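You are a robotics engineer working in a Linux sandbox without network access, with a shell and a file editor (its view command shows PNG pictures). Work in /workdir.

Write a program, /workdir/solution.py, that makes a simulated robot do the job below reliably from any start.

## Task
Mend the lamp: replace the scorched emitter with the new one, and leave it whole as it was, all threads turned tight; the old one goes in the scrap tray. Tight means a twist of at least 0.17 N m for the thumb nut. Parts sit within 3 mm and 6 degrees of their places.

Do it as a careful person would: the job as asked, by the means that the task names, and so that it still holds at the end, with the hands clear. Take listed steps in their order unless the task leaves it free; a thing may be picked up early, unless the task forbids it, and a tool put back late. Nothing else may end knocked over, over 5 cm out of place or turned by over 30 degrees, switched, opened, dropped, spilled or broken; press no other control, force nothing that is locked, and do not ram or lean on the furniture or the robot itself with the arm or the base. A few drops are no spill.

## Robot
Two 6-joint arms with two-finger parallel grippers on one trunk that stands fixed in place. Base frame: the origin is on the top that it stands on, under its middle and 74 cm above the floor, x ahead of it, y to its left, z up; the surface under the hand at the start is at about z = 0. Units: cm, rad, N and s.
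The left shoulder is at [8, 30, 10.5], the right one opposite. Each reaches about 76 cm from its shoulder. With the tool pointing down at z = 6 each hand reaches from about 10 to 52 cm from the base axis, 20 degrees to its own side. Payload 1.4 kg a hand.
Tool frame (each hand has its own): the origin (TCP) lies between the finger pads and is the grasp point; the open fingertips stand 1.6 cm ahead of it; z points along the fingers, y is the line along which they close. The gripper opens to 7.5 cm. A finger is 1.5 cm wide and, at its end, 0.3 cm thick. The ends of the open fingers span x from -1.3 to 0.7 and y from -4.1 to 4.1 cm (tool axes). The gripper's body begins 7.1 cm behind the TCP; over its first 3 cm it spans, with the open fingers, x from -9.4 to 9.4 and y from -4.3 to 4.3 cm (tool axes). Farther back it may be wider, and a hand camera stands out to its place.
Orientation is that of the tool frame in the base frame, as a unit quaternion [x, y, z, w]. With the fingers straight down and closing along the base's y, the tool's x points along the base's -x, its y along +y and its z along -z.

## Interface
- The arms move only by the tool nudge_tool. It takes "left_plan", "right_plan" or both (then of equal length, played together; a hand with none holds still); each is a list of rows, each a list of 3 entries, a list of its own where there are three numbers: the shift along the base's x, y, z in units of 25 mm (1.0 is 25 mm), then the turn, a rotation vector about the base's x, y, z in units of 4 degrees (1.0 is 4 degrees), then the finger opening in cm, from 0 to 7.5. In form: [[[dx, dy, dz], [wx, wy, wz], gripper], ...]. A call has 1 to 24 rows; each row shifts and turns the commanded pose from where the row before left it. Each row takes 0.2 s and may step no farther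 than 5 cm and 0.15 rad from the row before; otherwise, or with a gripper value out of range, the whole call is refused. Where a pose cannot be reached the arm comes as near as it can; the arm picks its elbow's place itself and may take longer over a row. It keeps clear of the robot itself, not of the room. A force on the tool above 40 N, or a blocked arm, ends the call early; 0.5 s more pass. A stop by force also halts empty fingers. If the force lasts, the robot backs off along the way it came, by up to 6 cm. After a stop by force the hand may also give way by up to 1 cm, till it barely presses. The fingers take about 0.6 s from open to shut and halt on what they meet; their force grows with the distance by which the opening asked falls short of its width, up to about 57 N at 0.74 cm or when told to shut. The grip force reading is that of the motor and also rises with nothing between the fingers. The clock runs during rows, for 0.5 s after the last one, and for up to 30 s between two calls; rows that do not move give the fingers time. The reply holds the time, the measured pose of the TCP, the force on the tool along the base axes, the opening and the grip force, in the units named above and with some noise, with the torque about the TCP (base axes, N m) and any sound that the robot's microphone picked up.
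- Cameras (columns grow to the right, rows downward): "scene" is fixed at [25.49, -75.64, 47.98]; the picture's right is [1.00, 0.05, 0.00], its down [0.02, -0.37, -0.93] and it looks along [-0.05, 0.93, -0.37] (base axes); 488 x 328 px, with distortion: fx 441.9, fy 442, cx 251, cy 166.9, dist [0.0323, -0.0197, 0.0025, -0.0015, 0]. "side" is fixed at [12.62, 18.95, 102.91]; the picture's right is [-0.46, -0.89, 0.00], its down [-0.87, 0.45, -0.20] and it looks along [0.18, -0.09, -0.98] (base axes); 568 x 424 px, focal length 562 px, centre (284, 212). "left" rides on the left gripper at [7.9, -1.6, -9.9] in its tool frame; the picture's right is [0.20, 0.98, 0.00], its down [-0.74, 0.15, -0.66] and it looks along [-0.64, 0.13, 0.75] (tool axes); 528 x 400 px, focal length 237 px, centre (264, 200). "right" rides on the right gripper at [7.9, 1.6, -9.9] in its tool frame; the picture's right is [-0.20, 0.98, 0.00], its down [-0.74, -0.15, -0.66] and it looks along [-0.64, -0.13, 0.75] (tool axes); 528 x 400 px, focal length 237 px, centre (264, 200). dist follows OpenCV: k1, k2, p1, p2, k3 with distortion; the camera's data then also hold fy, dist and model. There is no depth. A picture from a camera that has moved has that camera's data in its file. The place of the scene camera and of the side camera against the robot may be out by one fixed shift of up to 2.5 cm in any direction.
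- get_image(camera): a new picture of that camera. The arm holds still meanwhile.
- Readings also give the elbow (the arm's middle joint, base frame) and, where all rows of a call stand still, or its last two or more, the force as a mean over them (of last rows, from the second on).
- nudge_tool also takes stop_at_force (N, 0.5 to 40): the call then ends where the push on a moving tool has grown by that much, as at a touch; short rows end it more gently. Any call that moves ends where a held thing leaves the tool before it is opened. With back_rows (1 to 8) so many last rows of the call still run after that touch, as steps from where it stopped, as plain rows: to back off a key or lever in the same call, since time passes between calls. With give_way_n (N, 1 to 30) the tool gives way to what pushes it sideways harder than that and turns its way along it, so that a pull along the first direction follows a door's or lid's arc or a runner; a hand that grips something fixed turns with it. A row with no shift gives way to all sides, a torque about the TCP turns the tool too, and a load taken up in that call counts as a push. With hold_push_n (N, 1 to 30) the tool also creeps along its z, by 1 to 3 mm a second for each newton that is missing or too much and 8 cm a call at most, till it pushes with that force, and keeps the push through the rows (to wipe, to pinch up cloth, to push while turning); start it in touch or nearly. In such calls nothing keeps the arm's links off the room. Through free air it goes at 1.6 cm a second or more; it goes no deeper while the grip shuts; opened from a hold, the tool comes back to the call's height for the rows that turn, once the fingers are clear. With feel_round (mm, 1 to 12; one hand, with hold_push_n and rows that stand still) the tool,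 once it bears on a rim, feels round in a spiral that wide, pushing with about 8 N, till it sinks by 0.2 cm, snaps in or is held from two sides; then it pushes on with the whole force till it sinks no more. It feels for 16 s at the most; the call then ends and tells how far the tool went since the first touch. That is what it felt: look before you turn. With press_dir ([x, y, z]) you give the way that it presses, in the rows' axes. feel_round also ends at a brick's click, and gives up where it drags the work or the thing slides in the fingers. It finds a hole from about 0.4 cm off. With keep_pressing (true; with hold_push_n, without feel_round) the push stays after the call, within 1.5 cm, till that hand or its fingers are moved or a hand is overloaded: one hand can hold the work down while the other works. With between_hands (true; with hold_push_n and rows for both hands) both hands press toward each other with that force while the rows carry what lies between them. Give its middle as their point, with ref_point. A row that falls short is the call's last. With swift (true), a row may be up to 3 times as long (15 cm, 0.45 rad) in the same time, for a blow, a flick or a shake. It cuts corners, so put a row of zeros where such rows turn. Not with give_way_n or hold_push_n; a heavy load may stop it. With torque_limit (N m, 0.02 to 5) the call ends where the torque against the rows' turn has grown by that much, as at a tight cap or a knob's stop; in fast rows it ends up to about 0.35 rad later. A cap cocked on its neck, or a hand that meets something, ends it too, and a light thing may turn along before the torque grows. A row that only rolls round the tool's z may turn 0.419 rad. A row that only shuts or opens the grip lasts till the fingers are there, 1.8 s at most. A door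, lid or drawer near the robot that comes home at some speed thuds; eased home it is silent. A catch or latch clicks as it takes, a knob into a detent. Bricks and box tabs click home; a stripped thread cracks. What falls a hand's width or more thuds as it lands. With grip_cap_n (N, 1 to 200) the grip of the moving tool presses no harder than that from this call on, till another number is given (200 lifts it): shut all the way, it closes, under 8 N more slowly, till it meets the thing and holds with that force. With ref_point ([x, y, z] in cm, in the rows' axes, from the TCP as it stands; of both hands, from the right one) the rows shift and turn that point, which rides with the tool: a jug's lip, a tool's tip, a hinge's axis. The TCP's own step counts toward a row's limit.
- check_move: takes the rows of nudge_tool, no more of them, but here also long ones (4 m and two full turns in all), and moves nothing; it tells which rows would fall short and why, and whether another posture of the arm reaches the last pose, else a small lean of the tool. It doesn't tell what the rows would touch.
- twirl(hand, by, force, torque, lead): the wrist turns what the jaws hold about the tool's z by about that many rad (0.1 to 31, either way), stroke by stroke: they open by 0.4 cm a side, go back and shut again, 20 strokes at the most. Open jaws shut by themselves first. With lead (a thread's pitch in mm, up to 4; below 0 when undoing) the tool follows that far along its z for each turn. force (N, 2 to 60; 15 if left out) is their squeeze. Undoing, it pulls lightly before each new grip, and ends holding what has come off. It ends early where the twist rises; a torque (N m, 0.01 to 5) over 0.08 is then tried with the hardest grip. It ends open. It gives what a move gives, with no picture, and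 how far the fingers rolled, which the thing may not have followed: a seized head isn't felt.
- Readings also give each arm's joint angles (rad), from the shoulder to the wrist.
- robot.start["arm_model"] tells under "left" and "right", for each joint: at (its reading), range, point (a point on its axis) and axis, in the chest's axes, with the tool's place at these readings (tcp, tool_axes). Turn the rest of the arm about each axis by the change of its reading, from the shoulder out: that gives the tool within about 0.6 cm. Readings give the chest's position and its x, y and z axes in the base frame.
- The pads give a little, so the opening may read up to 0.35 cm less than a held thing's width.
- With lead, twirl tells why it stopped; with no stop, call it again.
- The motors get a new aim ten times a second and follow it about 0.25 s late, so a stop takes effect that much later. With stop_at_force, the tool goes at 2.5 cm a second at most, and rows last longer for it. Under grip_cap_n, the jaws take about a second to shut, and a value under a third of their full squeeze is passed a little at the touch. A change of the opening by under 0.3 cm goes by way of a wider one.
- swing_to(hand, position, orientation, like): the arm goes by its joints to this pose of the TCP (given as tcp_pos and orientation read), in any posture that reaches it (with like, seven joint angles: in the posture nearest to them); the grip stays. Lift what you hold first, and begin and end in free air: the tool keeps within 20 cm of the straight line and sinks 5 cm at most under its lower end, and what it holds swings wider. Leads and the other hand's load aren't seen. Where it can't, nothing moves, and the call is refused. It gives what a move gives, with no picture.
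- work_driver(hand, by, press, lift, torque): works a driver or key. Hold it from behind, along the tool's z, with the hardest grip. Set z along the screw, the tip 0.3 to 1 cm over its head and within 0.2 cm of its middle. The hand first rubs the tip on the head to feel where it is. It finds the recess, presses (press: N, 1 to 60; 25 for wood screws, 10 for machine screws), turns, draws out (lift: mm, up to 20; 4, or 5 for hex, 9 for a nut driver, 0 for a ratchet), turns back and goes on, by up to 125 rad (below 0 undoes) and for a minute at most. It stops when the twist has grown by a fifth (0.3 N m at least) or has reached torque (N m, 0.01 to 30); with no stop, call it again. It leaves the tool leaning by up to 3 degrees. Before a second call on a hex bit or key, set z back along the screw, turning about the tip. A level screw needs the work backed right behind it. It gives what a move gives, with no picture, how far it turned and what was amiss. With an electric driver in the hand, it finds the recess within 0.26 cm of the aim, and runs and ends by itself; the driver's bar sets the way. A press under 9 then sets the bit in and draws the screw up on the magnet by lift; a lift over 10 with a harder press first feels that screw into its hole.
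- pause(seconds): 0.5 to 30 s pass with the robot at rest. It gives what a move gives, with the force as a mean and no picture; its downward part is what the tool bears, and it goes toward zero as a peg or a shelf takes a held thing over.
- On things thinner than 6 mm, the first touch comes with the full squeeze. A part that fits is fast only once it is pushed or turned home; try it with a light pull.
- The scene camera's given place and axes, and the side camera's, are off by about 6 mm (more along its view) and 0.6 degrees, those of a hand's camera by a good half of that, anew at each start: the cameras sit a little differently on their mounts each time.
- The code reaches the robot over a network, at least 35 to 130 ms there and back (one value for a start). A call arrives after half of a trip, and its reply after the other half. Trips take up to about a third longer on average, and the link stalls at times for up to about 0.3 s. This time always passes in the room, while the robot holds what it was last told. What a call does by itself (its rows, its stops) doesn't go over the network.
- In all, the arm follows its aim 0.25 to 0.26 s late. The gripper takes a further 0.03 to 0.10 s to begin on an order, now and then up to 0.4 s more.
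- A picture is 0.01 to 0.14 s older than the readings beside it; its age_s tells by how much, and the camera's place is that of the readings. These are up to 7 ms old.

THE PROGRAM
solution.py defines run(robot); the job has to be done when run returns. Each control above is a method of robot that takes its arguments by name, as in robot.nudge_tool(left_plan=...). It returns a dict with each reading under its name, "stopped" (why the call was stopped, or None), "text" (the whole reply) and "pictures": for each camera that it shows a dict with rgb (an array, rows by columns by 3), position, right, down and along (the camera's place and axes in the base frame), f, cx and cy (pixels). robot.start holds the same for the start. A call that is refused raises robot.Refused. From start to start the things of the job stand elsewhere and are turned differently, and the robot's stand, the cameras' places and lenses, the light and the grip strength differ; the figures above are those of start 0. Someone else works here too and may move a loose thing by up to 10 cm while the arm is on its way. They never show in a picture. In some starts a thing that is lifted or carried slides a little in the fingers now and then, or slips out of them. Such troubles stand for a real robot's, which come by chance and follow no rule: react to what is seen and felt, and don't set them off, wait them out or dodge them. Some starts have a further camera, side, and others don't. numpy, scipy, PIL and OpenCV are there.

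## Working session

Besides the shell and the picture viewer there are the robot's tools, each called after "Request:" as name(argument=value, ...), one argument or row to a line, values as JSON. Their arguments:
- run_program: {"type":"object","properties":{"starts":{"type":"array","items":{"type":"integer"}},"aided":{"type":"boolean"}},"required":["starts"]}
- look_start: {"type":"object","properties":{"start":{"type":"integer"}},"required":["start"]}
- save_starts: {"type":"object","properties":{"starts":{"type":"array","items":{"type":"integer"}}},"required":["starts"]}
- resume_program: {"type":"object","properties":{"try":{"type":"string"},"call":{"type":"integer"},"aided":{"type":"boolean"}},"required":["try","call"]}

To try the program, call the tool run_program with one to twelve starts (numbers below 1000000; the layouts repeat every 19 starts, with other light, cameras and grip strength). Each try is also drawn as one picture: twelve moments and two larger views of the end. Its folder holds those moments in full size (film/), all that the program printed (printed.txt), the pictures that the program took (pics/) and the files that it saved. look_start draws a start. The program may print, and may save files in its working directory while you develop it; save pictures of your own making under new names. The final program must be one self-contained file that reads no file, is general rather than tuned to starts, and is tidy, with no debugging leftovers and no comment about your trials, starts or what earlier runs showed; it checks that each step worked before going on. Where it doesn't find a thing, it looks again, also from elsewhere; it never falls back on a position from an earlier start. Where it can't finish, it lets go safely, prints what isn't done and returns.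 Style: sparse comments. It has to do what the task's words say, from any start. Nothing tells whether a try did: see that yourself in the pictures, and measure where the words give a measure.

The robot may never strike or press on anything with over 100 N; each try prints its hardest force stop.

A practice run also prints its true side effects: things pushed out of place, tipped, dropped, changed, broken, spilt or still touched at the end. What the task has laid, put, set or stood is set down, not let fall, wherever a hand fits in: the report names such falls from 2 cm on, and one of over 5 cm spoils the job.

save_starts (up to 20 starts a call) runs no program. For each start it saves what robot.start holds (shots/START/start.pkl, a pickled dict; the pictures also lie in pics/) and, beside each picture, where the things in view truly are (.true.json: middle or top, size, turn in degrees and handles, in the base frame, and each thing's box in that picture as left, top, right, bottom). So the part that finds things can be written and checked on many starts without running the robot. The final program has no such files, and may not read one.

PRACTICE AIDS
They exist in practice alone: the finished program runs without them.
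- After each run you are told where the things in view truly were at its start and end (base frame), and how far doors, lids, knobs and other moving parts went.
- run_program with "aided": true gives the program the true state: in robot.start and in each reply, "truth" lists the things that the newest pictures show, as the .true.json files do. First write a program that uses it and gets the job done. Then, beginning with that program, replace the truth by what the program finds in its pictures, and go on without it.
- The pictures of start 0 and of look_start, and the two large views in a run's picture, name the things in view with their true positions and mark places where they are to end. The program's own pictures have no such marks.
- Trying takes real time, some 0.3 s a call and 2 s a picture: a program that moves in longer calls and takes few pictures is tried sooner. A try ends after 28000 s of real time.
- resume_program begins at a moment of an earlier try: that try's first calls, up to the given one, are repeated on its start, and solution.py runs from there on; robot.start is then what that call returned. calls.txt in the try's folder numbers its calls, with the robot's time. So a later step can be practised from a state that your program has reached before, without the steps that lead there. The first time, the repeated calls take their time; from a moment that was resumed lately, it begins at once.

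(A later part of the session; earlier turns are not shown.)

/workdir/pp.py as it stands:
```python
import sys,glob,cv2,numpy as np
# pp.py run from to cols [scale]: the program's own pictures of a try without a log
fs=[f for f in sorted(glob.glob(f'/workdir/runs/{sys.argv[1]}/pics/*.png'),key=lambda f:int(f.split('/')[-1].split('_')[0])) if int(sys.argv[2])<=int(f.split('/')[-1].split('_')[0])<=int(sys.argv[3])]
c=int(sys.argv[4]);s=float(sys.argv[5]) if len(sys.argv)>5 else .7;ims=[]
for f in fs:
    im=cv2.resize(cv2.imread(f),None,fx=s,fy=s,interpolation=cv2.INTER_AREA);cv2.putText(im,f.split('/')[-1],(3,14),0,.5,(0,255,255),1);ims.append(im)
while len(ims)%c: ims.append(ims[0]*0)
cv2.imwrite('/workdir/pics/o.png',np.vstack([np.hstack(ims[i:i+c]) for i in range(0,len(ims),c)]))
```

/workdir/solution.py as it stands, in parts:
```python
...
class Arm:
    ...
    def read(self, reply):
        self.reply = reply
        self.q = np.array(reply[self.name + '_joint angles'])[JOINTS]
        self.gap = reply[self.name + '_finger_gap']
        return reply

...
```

```bash
cd /workdir && for s in 055_start7000 055_start7001 055_start7002 055_start7003 055_start7005 056_start7014 056_start7019 056_start7011; do echo $s $(grep swing_to runs/$s/calls.txt | awk '{print $1}'); done; ls runs/055_start7003/pics | sort -n | tr '\n' ' '; grep -n "swing_to" solution.py
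```

```text
055_start7000 28 78 133 141 160 180 205 277 337 390 456 461
055_start7001 25 78 130 143 161 189 216 275 332 413 418
055_start7002 25 81 134 151 161 184 221 250 306 360 443 448
055_start7003 28 81 136 150 169 198 221 232 332 390 468 473
055_start7005 28 78 131 146 166 193 204 253 309 369 449 454
056_start7014 25 75 127 142 161 186 214 281 339 426 431
056_start7019 28 78 131 145 162 197 226 289 345 423 428
056_start7011 28 83 134 148 165 206 235 295 352 422 427
000_left.json 000_left.png 000_right.json 000_right.png 000_scene.json 000_scene.png 000_side.json 000_side.png 005_right.json 005_right.png 009_left.json 009_left.png 012_left.json 012_left.png 014_left.json 014_left.png 017_left.json 017_left.png 019_left.json 019_left.png 022_left.json 022_left.png 024_left.json 024_left.png 027_left.json 027_left.png 029_left.json 029_left.png 031_left.json 031_left.png 034_left.json 034_left.png 039_left.json 039_left.png 041_left.json 041_left.png 045_left.json 045_left.png 049_left.json 049_left.png 053_left.json 053_left.png 059_left.json 059_left.png 063_left.json 063_left.png 068_left.json 068_left.png 073_left.json 073_left.png 078_left.json 078_left.png 082_left.json 082_left.png 087_left.json 087_left.png 092_left.json 092_left.png 098_left.json 098_left.png 102_left.json 102_left.png 107_left.json 107_left.png 110_left.json 110_left.png 114_left.json 114_left.png 118_left.json 118_left.png 122_left.json 122_left.png 127_left.json 127_left.png 130_left.json 130_left.png 135_left.json 135_left.png 140_left.json 140_left.png 144_left.json 144_left.png 148_left.json 148_left.png 151_left.json 151_left.png 155_left.json 155_left.png 161_left.json 161_left.png 166_left.json 166_left.png 169_left.json 169_left.png 171_left.json 171_left.png 177_left.json 177_left.png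 181_left.json 181_left.png 184_left.json 184_left.png 187_left.json 187_left.png 189_left.json 189_left.png 191_left.json 191_left.png 195_left.json 195_left.png 202_left.json 202_left.png 205_left.json 205_left.png 207_left.json 207_left.png 211_left.json 211_left.png 214_left.json 214_left.png 217_left.json 217_left.png 219_left.json 219_left.png 221_left.json 221_left.png 223_left.json 223_left.png 225_left.json 225_left.png 227_left.json 227_left.png 229_left.json 229_left.png 232_left.json 232_left.png 235_left.json 235_left.png 237_left.json 237_left.png 240_left.json 240_left.png 243_left.json 243_left.png 245_left.json 245_left.png 247_left.json 247_left.png 249_left.json 249_left.png 251_left.json 251_left.png 253_left.json 253_left.png 256_left.json 256_left.png 260_left.json 260_left.png 262_left.json 262_left.png 264_left.json 264_left.png 267_left.json 267_left.png 271_left.json 271_left.png 273_left.json 273_left.png 276_left.json 276_left.png 278_left.json 278_left.png 280_left.json 280_left.png 282_left.json 282_left.png 286_left.json 286_left.png 288_left.json 288_left.png 292_left.json 292_left.png 295_left.json 295_left.png 297_left.json 297_left.png 299_left.json 299_left.png 302_left.json 302_left.png 304_left.json 304_left.png 308_left.json 308_left.png 310_left.json 310_left.png 312_left.json 312_left.png 314_left.json 314_left.png 318_left.json 318_left.png 320_left.json 320_left.png 322_left.json 322_left.png 324_left.json 324_left.png 326_left.json 326_left.png 328_left.json 328_left.png 330_left.json 330_left.png 335_left.json 335_left.png 340_left.json 340_left.png 344_left.json 344_left.png 348_left.json 348_left.png 352_left.json 352_left.png 356_left.json 356_left.png 359_left.json 359_left.png 362_left.json 362_left.png 367_left.json 367_left.png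 370_left.json 370_left.png 377_left.json 377_left.png 379_left.json 379_left.png 381_left.json 381_left.png 384_left.json 384_left.png 387_left.json 387_left.png 389_left.json 389_left.png 391_left.json 391_left.png 393_left.json 393_left.png 398_left.json 398_left.png 402_left.json 402_left.png 405_left.json 405_left.png 409_left.json 409_left.png 412_left.json 412_left.png 416_left.json 416_left.png 419_left.json 419_left.png 424_left.json 424_left.png 427_left.json 427_left.png 431_left.json 431_left.png 438_left.json 438_left.png 441_left.json 441_left.png 461_left.json 461_left.png 463_left.json 463_left.png 484_left.json 484_left.png 487_left.json 487_left.png 493_left.json 493_left.png 495_left.json 495_left.png 504_left.json 504_left.png 506_left.json 506_left.png 508_left.json 508_left.png 519_left.json 519_left.png 520_left.json 520_left.png 521_left.json 521_left.png 524_left.json 524_left.png 839:            self.read(self.robot.swing_to(hand=self.name, position=self.sent[:3, 3].tolist(),
```

```bash
cd /workdir && sed -n 815,880p solution.py; python3 pp.py 055_start7003 256 300 5 0.55; cp pics/o.png pics/o3.png; python3 pp.py 055_start7000 165 205 5 0.55; cp pics/o.png pics/o0.png; python3 pp.py 055_start7002 180 222 5 0.55; cp pics/o.png pics/o2.png; python3 pp.py 055_start7005 225 268 5 0.55; cp pics/o.png pics/o5.png
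```

```text
        for q in commands:
            T = self.forward(np.clip(q + SAG, self.limits[:, 0] + 0.02, self.limits[:, 1] - 0.02))
            shift, turn = T[:3, 3] - self.sent[:3, 3], rotvec(T[:3, :3] @ self.sent[:3, :3].T)
            n = 1 + int(max(norm(shift) / 4.9, norm(turn) / 0.148) / stride)
            # The robot keeps its command to a tenth of a millimetre.
            shift = (shift / n).round(2)
            rows += [[(shift / 2.5).tolist(), (turn / DEG / 4 / n).tolist(), float(self.opening)]] * n
            self.sent = pose(self.sent[:3, 3] + n * shift, T[:3, :3])
        for i in range(0, len(rows), 24):
            try:
                reply = self.read(self.robot.nudge_tool(**{self.name + '_plan': rows[i:i + 24]}, **options))
                stop = reply['stopped'] or ('out of reach' in reply['text'] and 'the arm fell short')
            except self.robot.Refused as refusal:
                stop = f'a move was refused ({refusal})'
            if stop:
                self.relax()
                return {**self.reply, 'stopped': stop}
        return self.reply

    def relax(self):
        """Puts the command where the arm stands."""
        self.sent = self.forward(self.q + SAG)
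        orientation = Rotation.from_matrix(self.sent[:3, :3]).as_quat()
        with contextlib.suppress(self.robot.Refused):
            self.read(self.robot.swing_to(hand=self.name, position=self.sent[:3, 3].tolist(),
                                          orientation=orientation.tolist(), like=np.insert(self.q, 2, 0).tolist()))

    def fingers(self, opening, **options):
        return self.send([], opening, **options)

    def follow(self, path, rest=2, **options):
        commands, lead = [], np.zeros(6)
        for before, q in zip([self.q] + path, path):
            lead = np.clip(lead + (q - before) / 0.005, -1, 1)
            commands.append(q + DRAG * self.load(q) * lead)
        return self.send(commands + commands[-1:] * rest, **options)

    def between(self, A, B, pace=3.0):
        """Poses from A to B, round the arm's foot."""
        def spread(T):
            bearing, heading = self.bearing(T[:3, 3]), heading_of(T)
            lean = rotvec(rot(-heading * Z) @ (T @ DOWN)[:3, :3])
            return np.r_[bearing, norm(T[:2, 3] - self.foot), T[2, 3], bearing + wrap(heading - bearing), lean]
        a, b = spread(A), spread(B)
        n = 1 + int(max(norm(B[:3, 3] - A[:3, 3]) / pace, norm(b[3:] - a[3:]) / 0.13))
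        return [flat(*(self.foot + v[1] * toward(v[0])), v[2], v[3]) @ pose(R=rot(v[4:])) @ DOWN
                for v in np.linspace(a, b, n + 1)[1:]]

    def move(self, *stops, pace=3.0, **options):
        path, q = [], self.q
        for A, B in zip((self.tool(),) + stops, stops):
            for T in self.between(A, B, pace):
                q = self.solve(T, q)
                if q is None:
                    raise Trouble('a pose is out of reach')
                path.append(q)
        return self.follow(path, **options)

    def hop(self, change):
        """Moves each joint by a small angle: far ones by a held command, near ones by a short kick."""
        start, way, load = self.q, np.sign(change), self.load(self.q)
        far = abs(change) > np.array([0.007, 0.014, 0.014, 0.012, 0.012, 0.012])
        held = np.where(far, change + way * (DRAG * load + 0.002), 0)
        kick = np.where(far, held, way * load * np.where(way > 0, self.kick[1], self.kick[-1]) + change / KICK_GAIN)
        self.send([start + held] * (3 if far.any() else 1) + [start + kick, start + change])
        short = (start + change - self.q) * way / KICK_GAIN
```

View /workdir/pics/o3.png

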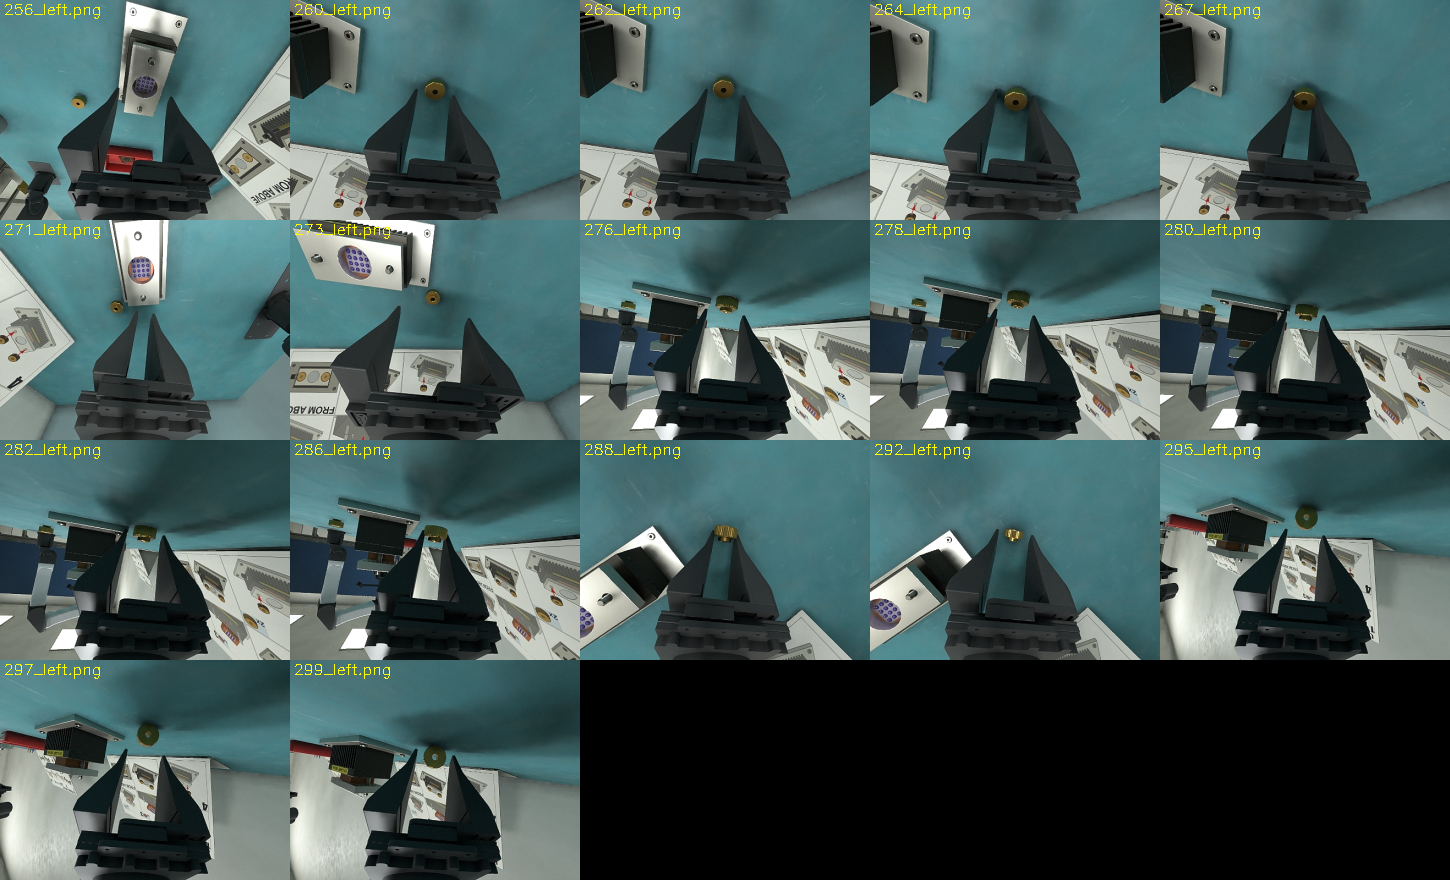

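View /workdir/pics/o0.png

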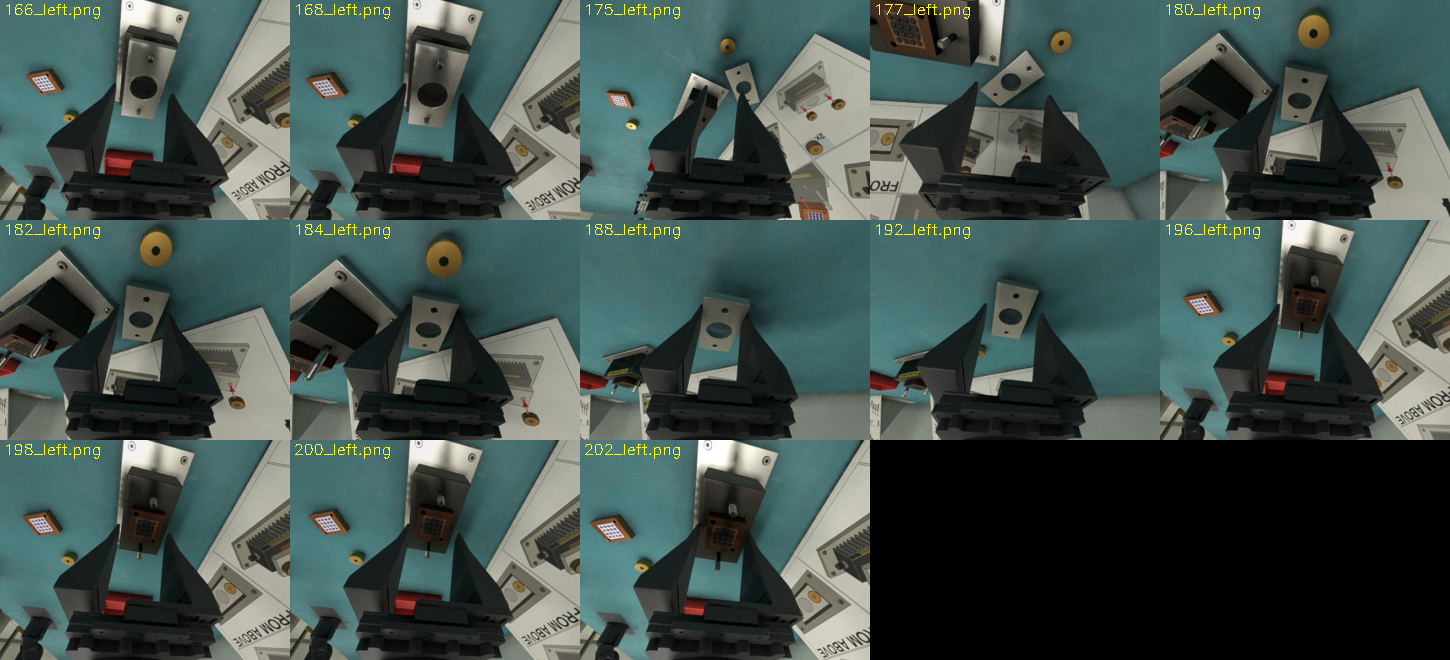

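View /workdir/pics/o2.png

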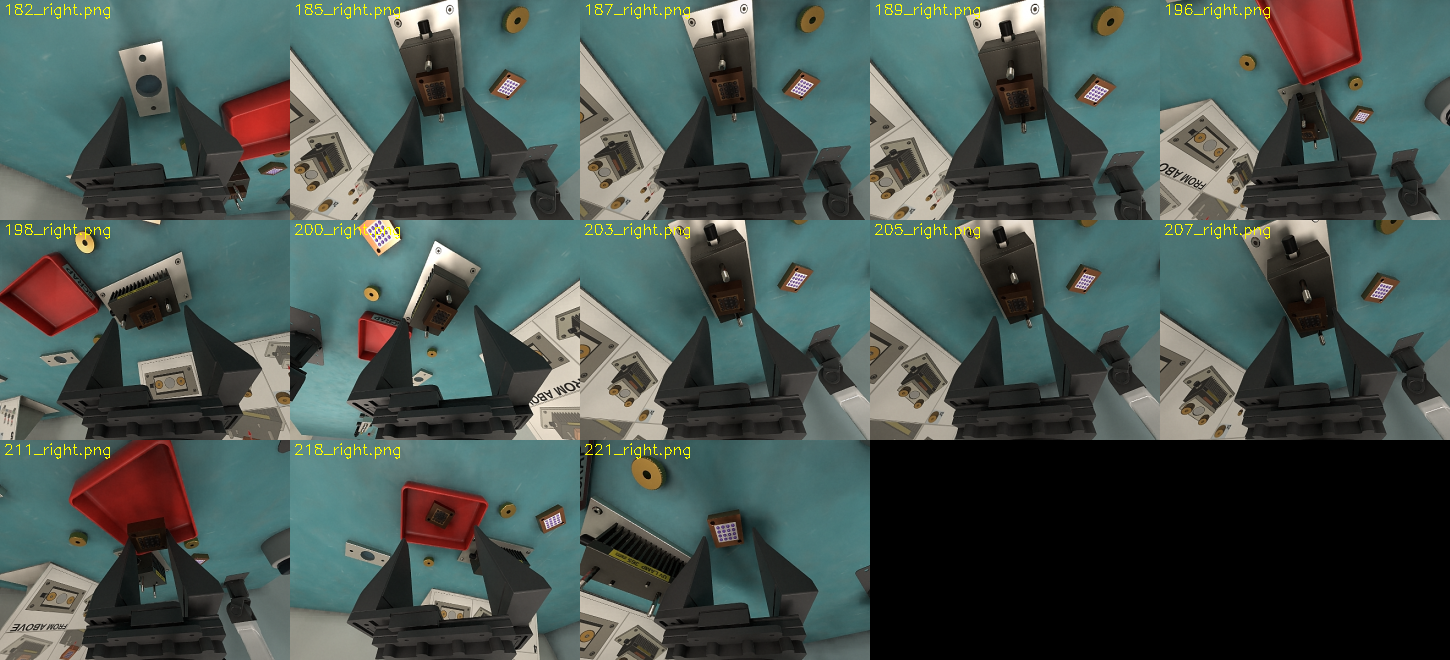

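View /workdir/pics/o5.png

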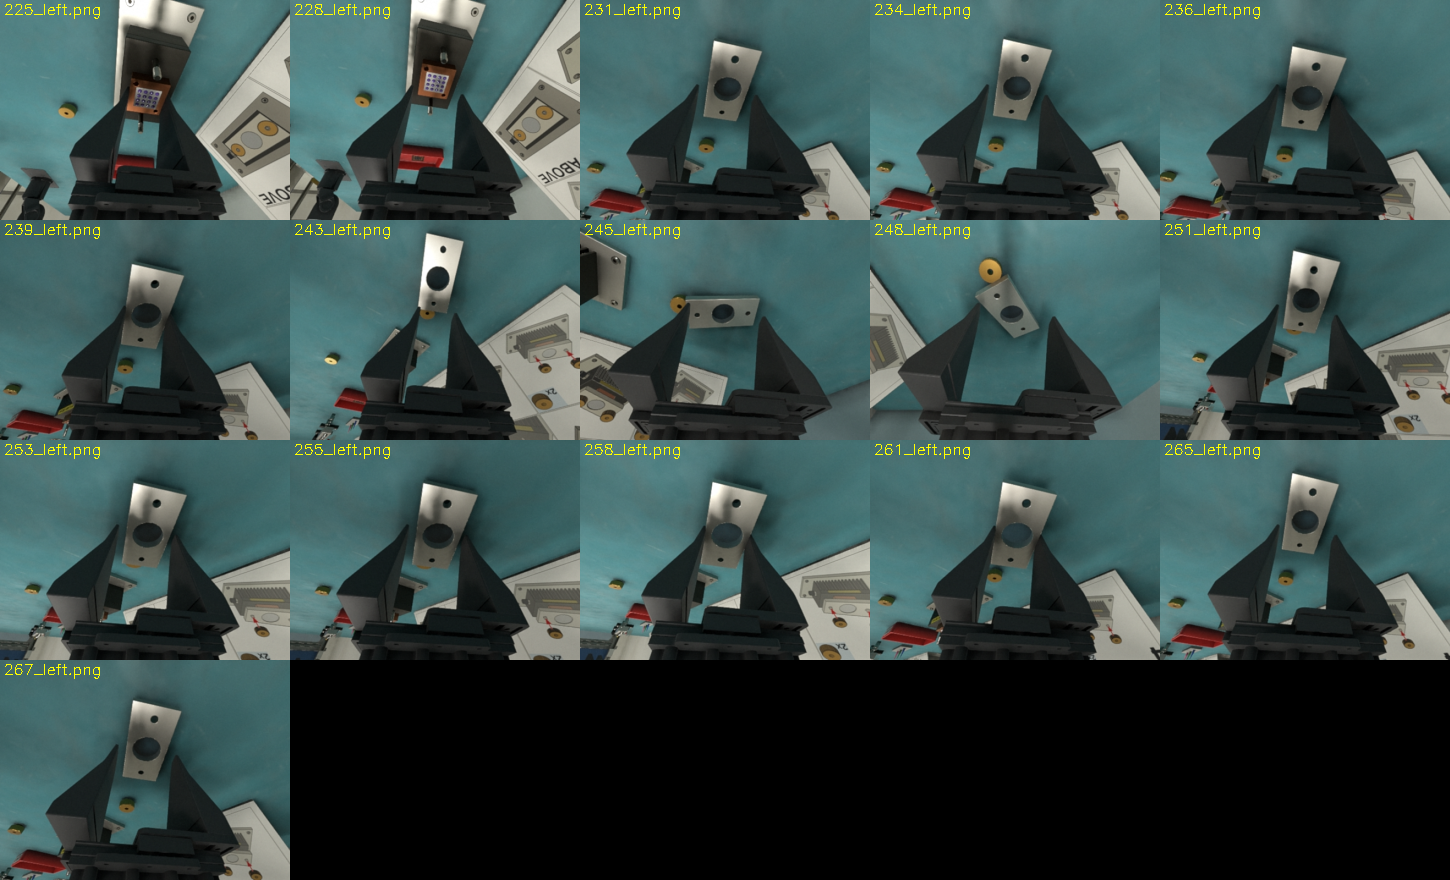

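```bash
cd /workdir && python3 - <<'E'
import glob
for d in sorted(glob.glob('runs/05[56]_start*')):
    L=[l.split() for l in open(d+'/calls.txt')]
    seg=[0]
    for l in L:
        if l[-1]=='swing_to': seg.append(0)
        elif l[-1]=='get_image': seg[-1]+=1
    print(d,seg,open(d+'/printed.txt').read().strip()[:80], open(d+'/solution.py').read()==open('solution.py').read())
E
grep -nE "open\(|np\.load|pickle|imwrite|truth" solution.py | head; python3 -m py_compile solution.py && echo ok
```

```text
runs/055_start7000 [12, 15, 15, 2, 7, 6, 11, 30, 20, 17, 8, 3, 1] The lamp is mended. True
runs/055_start7001 [11, 15, 15, 4, 5, 12, 12, 19, 18, 10, 3, 1] The lamp is mended. True
runs/055_start7002 [11, 16, 15, 6, 3, 8, 17, 13, 17, 17, 11, 3, 1] The lamp is mended. True
runs/055_start7003 [12, 15, 15, 4, 6, 12, 10, 4, 35, 18, 11, 3, 1] The lamp is mended. True
runs/055_start7004 [11, 16, 15, 5, 4, 16, 9, 16, 18, 8, 3, 1] The lamp is mended. True
runs/055_start7005 [12, 15, 15, 5, 6, 12, 4, 21, 17, 20, 10, 3, 1] The lamp is mended. True
runs/055_start7006 [12, 15, 15, 4, 5, 13, 11, 17, 19, 8, 3, 1] The lamp is mended. True
runs/055_start7007 [11, 15, 15, 4, 6, 9, 12, 22, 18, 10, 3, 1] The lamp is mended. True
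runs/055_start7008 [11, 15, 16, 5, 6, 11, 9, 23, 17, 11, 3, 1] The lamp is mended. True
runs/055_start7009 [12, 15, 15, 4, 4, 12, 12, 20, 19, 10, 3, 1] The lamp is mended. True
runs/056_start7010 [11, 15, 15, 4, 4, 9, 13, 17, 19, 10, 3, 1] The lamp is mended. True
runs/056_start7011 [12, 15, 15, 4, 5, 19, 13, 18, 17, 8, 3, 1] The lamp is mended. True
runs/056_start7012 [11, 15, 15, 5, 5, 11, 15, 18, 18, 11, 3, 1] The lamp is mended. True
runs/056_start7013 [11, 15, 15, 5, 5, 14, 11, 17, 18, 8, 3, 1] The lamp is mended. True
runs/056_start7014 [11, 15, 15, 5, 6, 11, 12, 23, 18, 12, 3, 1] The lamp is mended. True
runs/056_start7015 [12, 15, 15, 5, 5, 15, 13, 19, 18, 10, 3, 1] The lamp is mended. True
runs/056_start7016 [11, 15, 15, 4, 5, 11, 13, 18, 18, 12, 3, 1] The lamp is mended. True
runs/056_start7017 [12, 15, 15, 5, 4, 10, 12, 17, 17, 10, 3, 1] The lamp is mended. True
runs/056_start7018 [11, 15, 15, 5, 5, 13, 9, 18, 17, 10, 3, 1] The lamp is mended. True
runs/056_start7019 [12, 15, 15, 4, 5, 16, 13, 21, 17, 10, 3, 1] The lamp is mended. True
ok
```

```bash
cd /workdir && python3 - <<'E'
import glob,cv2,numpy as np
def seg(run,k):
    L=[l.split() for l in open(f'runs/{run}/calls.txt')]
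    fs=sorted([f for f in glob.glob(f'runs/{run}/pics/*.png') if not f.split('/')[-1].startswith('000')],key=lambda f:int(f.split('/')[-1].split('_')[0]))
    s=0;i=0;out=[]
    for l in L:
        if l[-1]=='swing_to': s+=1
        elif l[-1]=='get_image':
            if s==k and i<len(fs): out.append(fs[i])
            i+=1
    return out
def sheet(items,name):
    rows=[]
    for run,k in items:
        ims=[]
        for f in seg(run,k):
            im=cv2.resize(cv2.imread(f),(200,152),interpolation=cv2.INTER_AREA);cv2.putText(im,run[-4:]+' '+f.split('/')[-1][:3],(3,12),0,.42,(0,255,255),1);ims.append(im)
        while len(ims)%8: ims.append(ims[0]*0)
        rows+=[np.hstack(ims[i:i+8]) for i in range(0,len(ims),8)]
    cv2.imwrite(name,np.vstack(rows))
sheet([('056_start7011',5),('055_start7008',7)],'pics/oa.png')
sheet([('056_start7014',7),('055_start7007',7)],'pics/ob.png')
E
```

```text
(no output)
```

View /workdir/pics/oa.png

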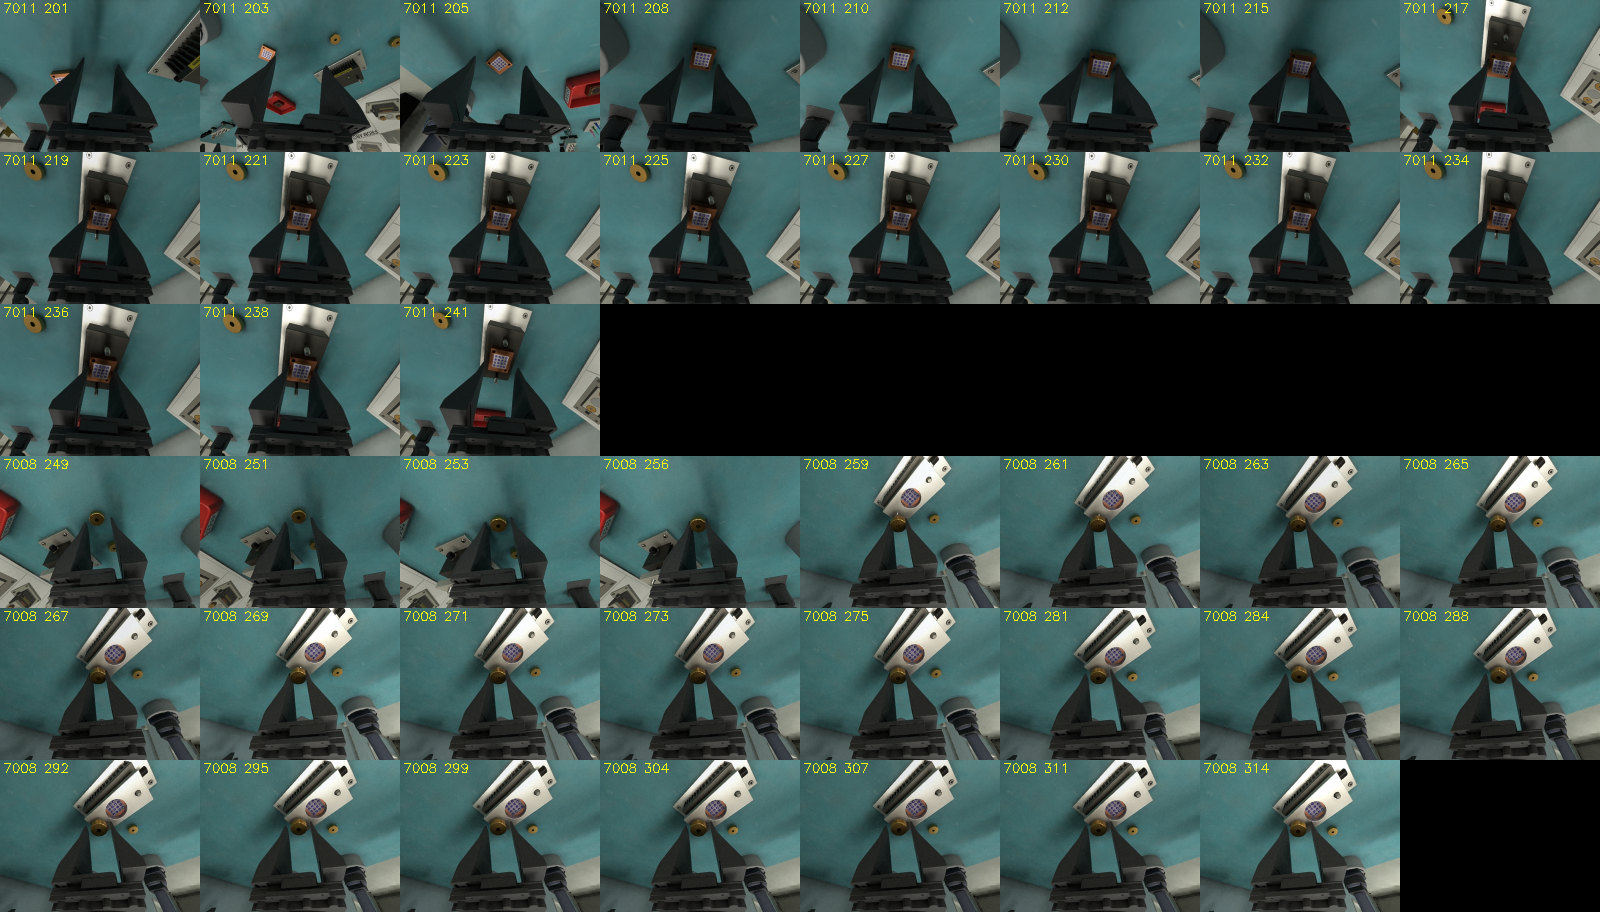

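View /workdir/pics/ob.png

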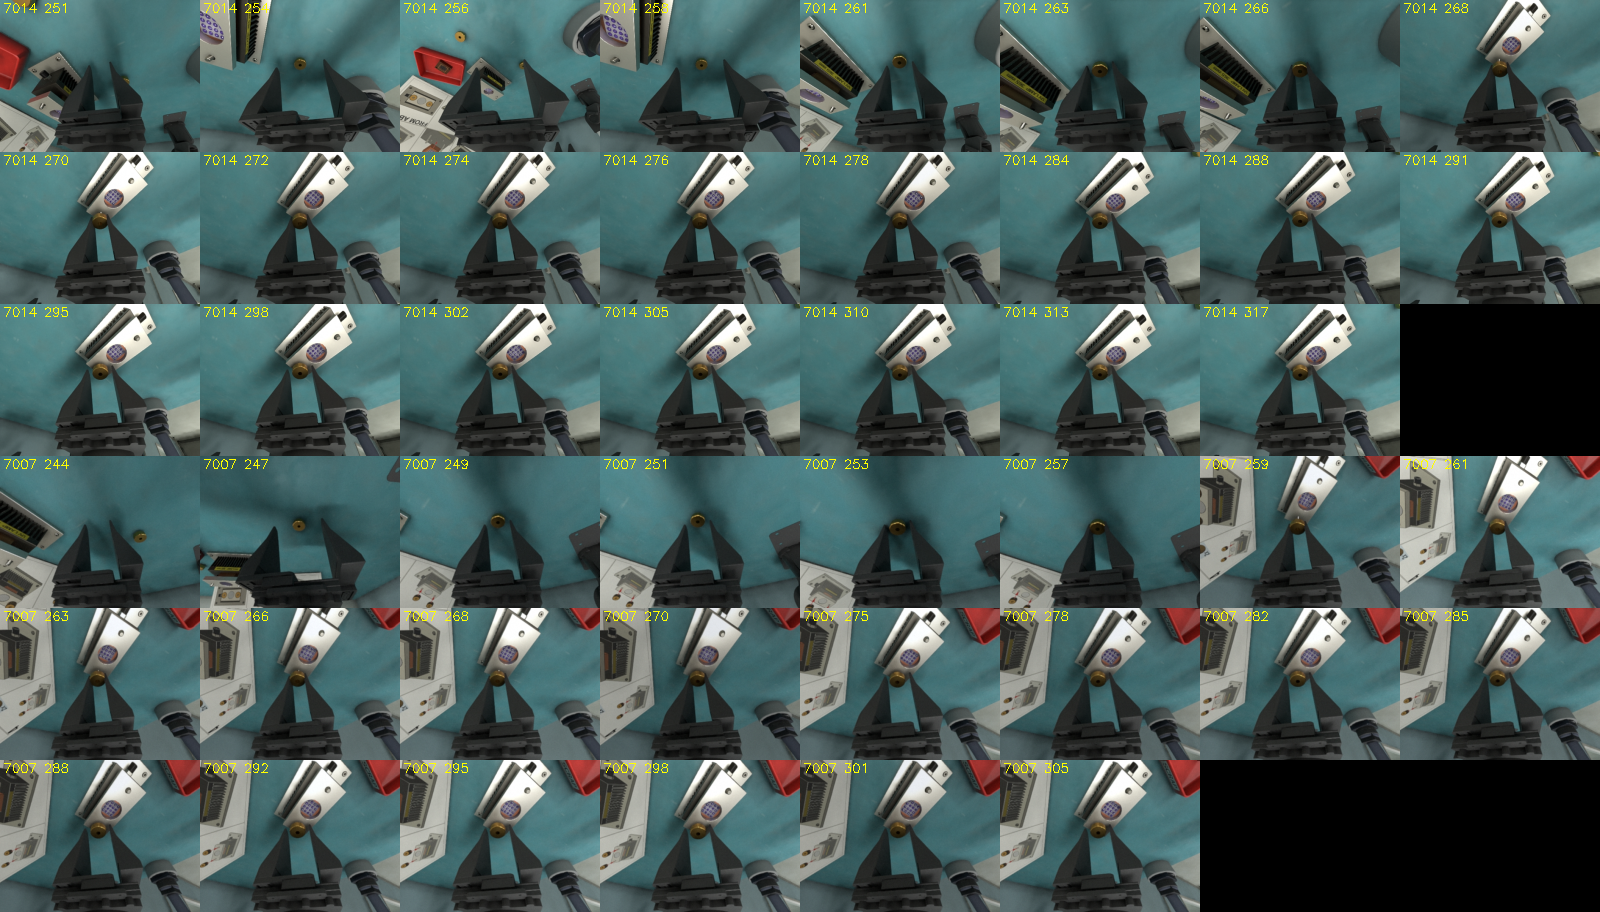

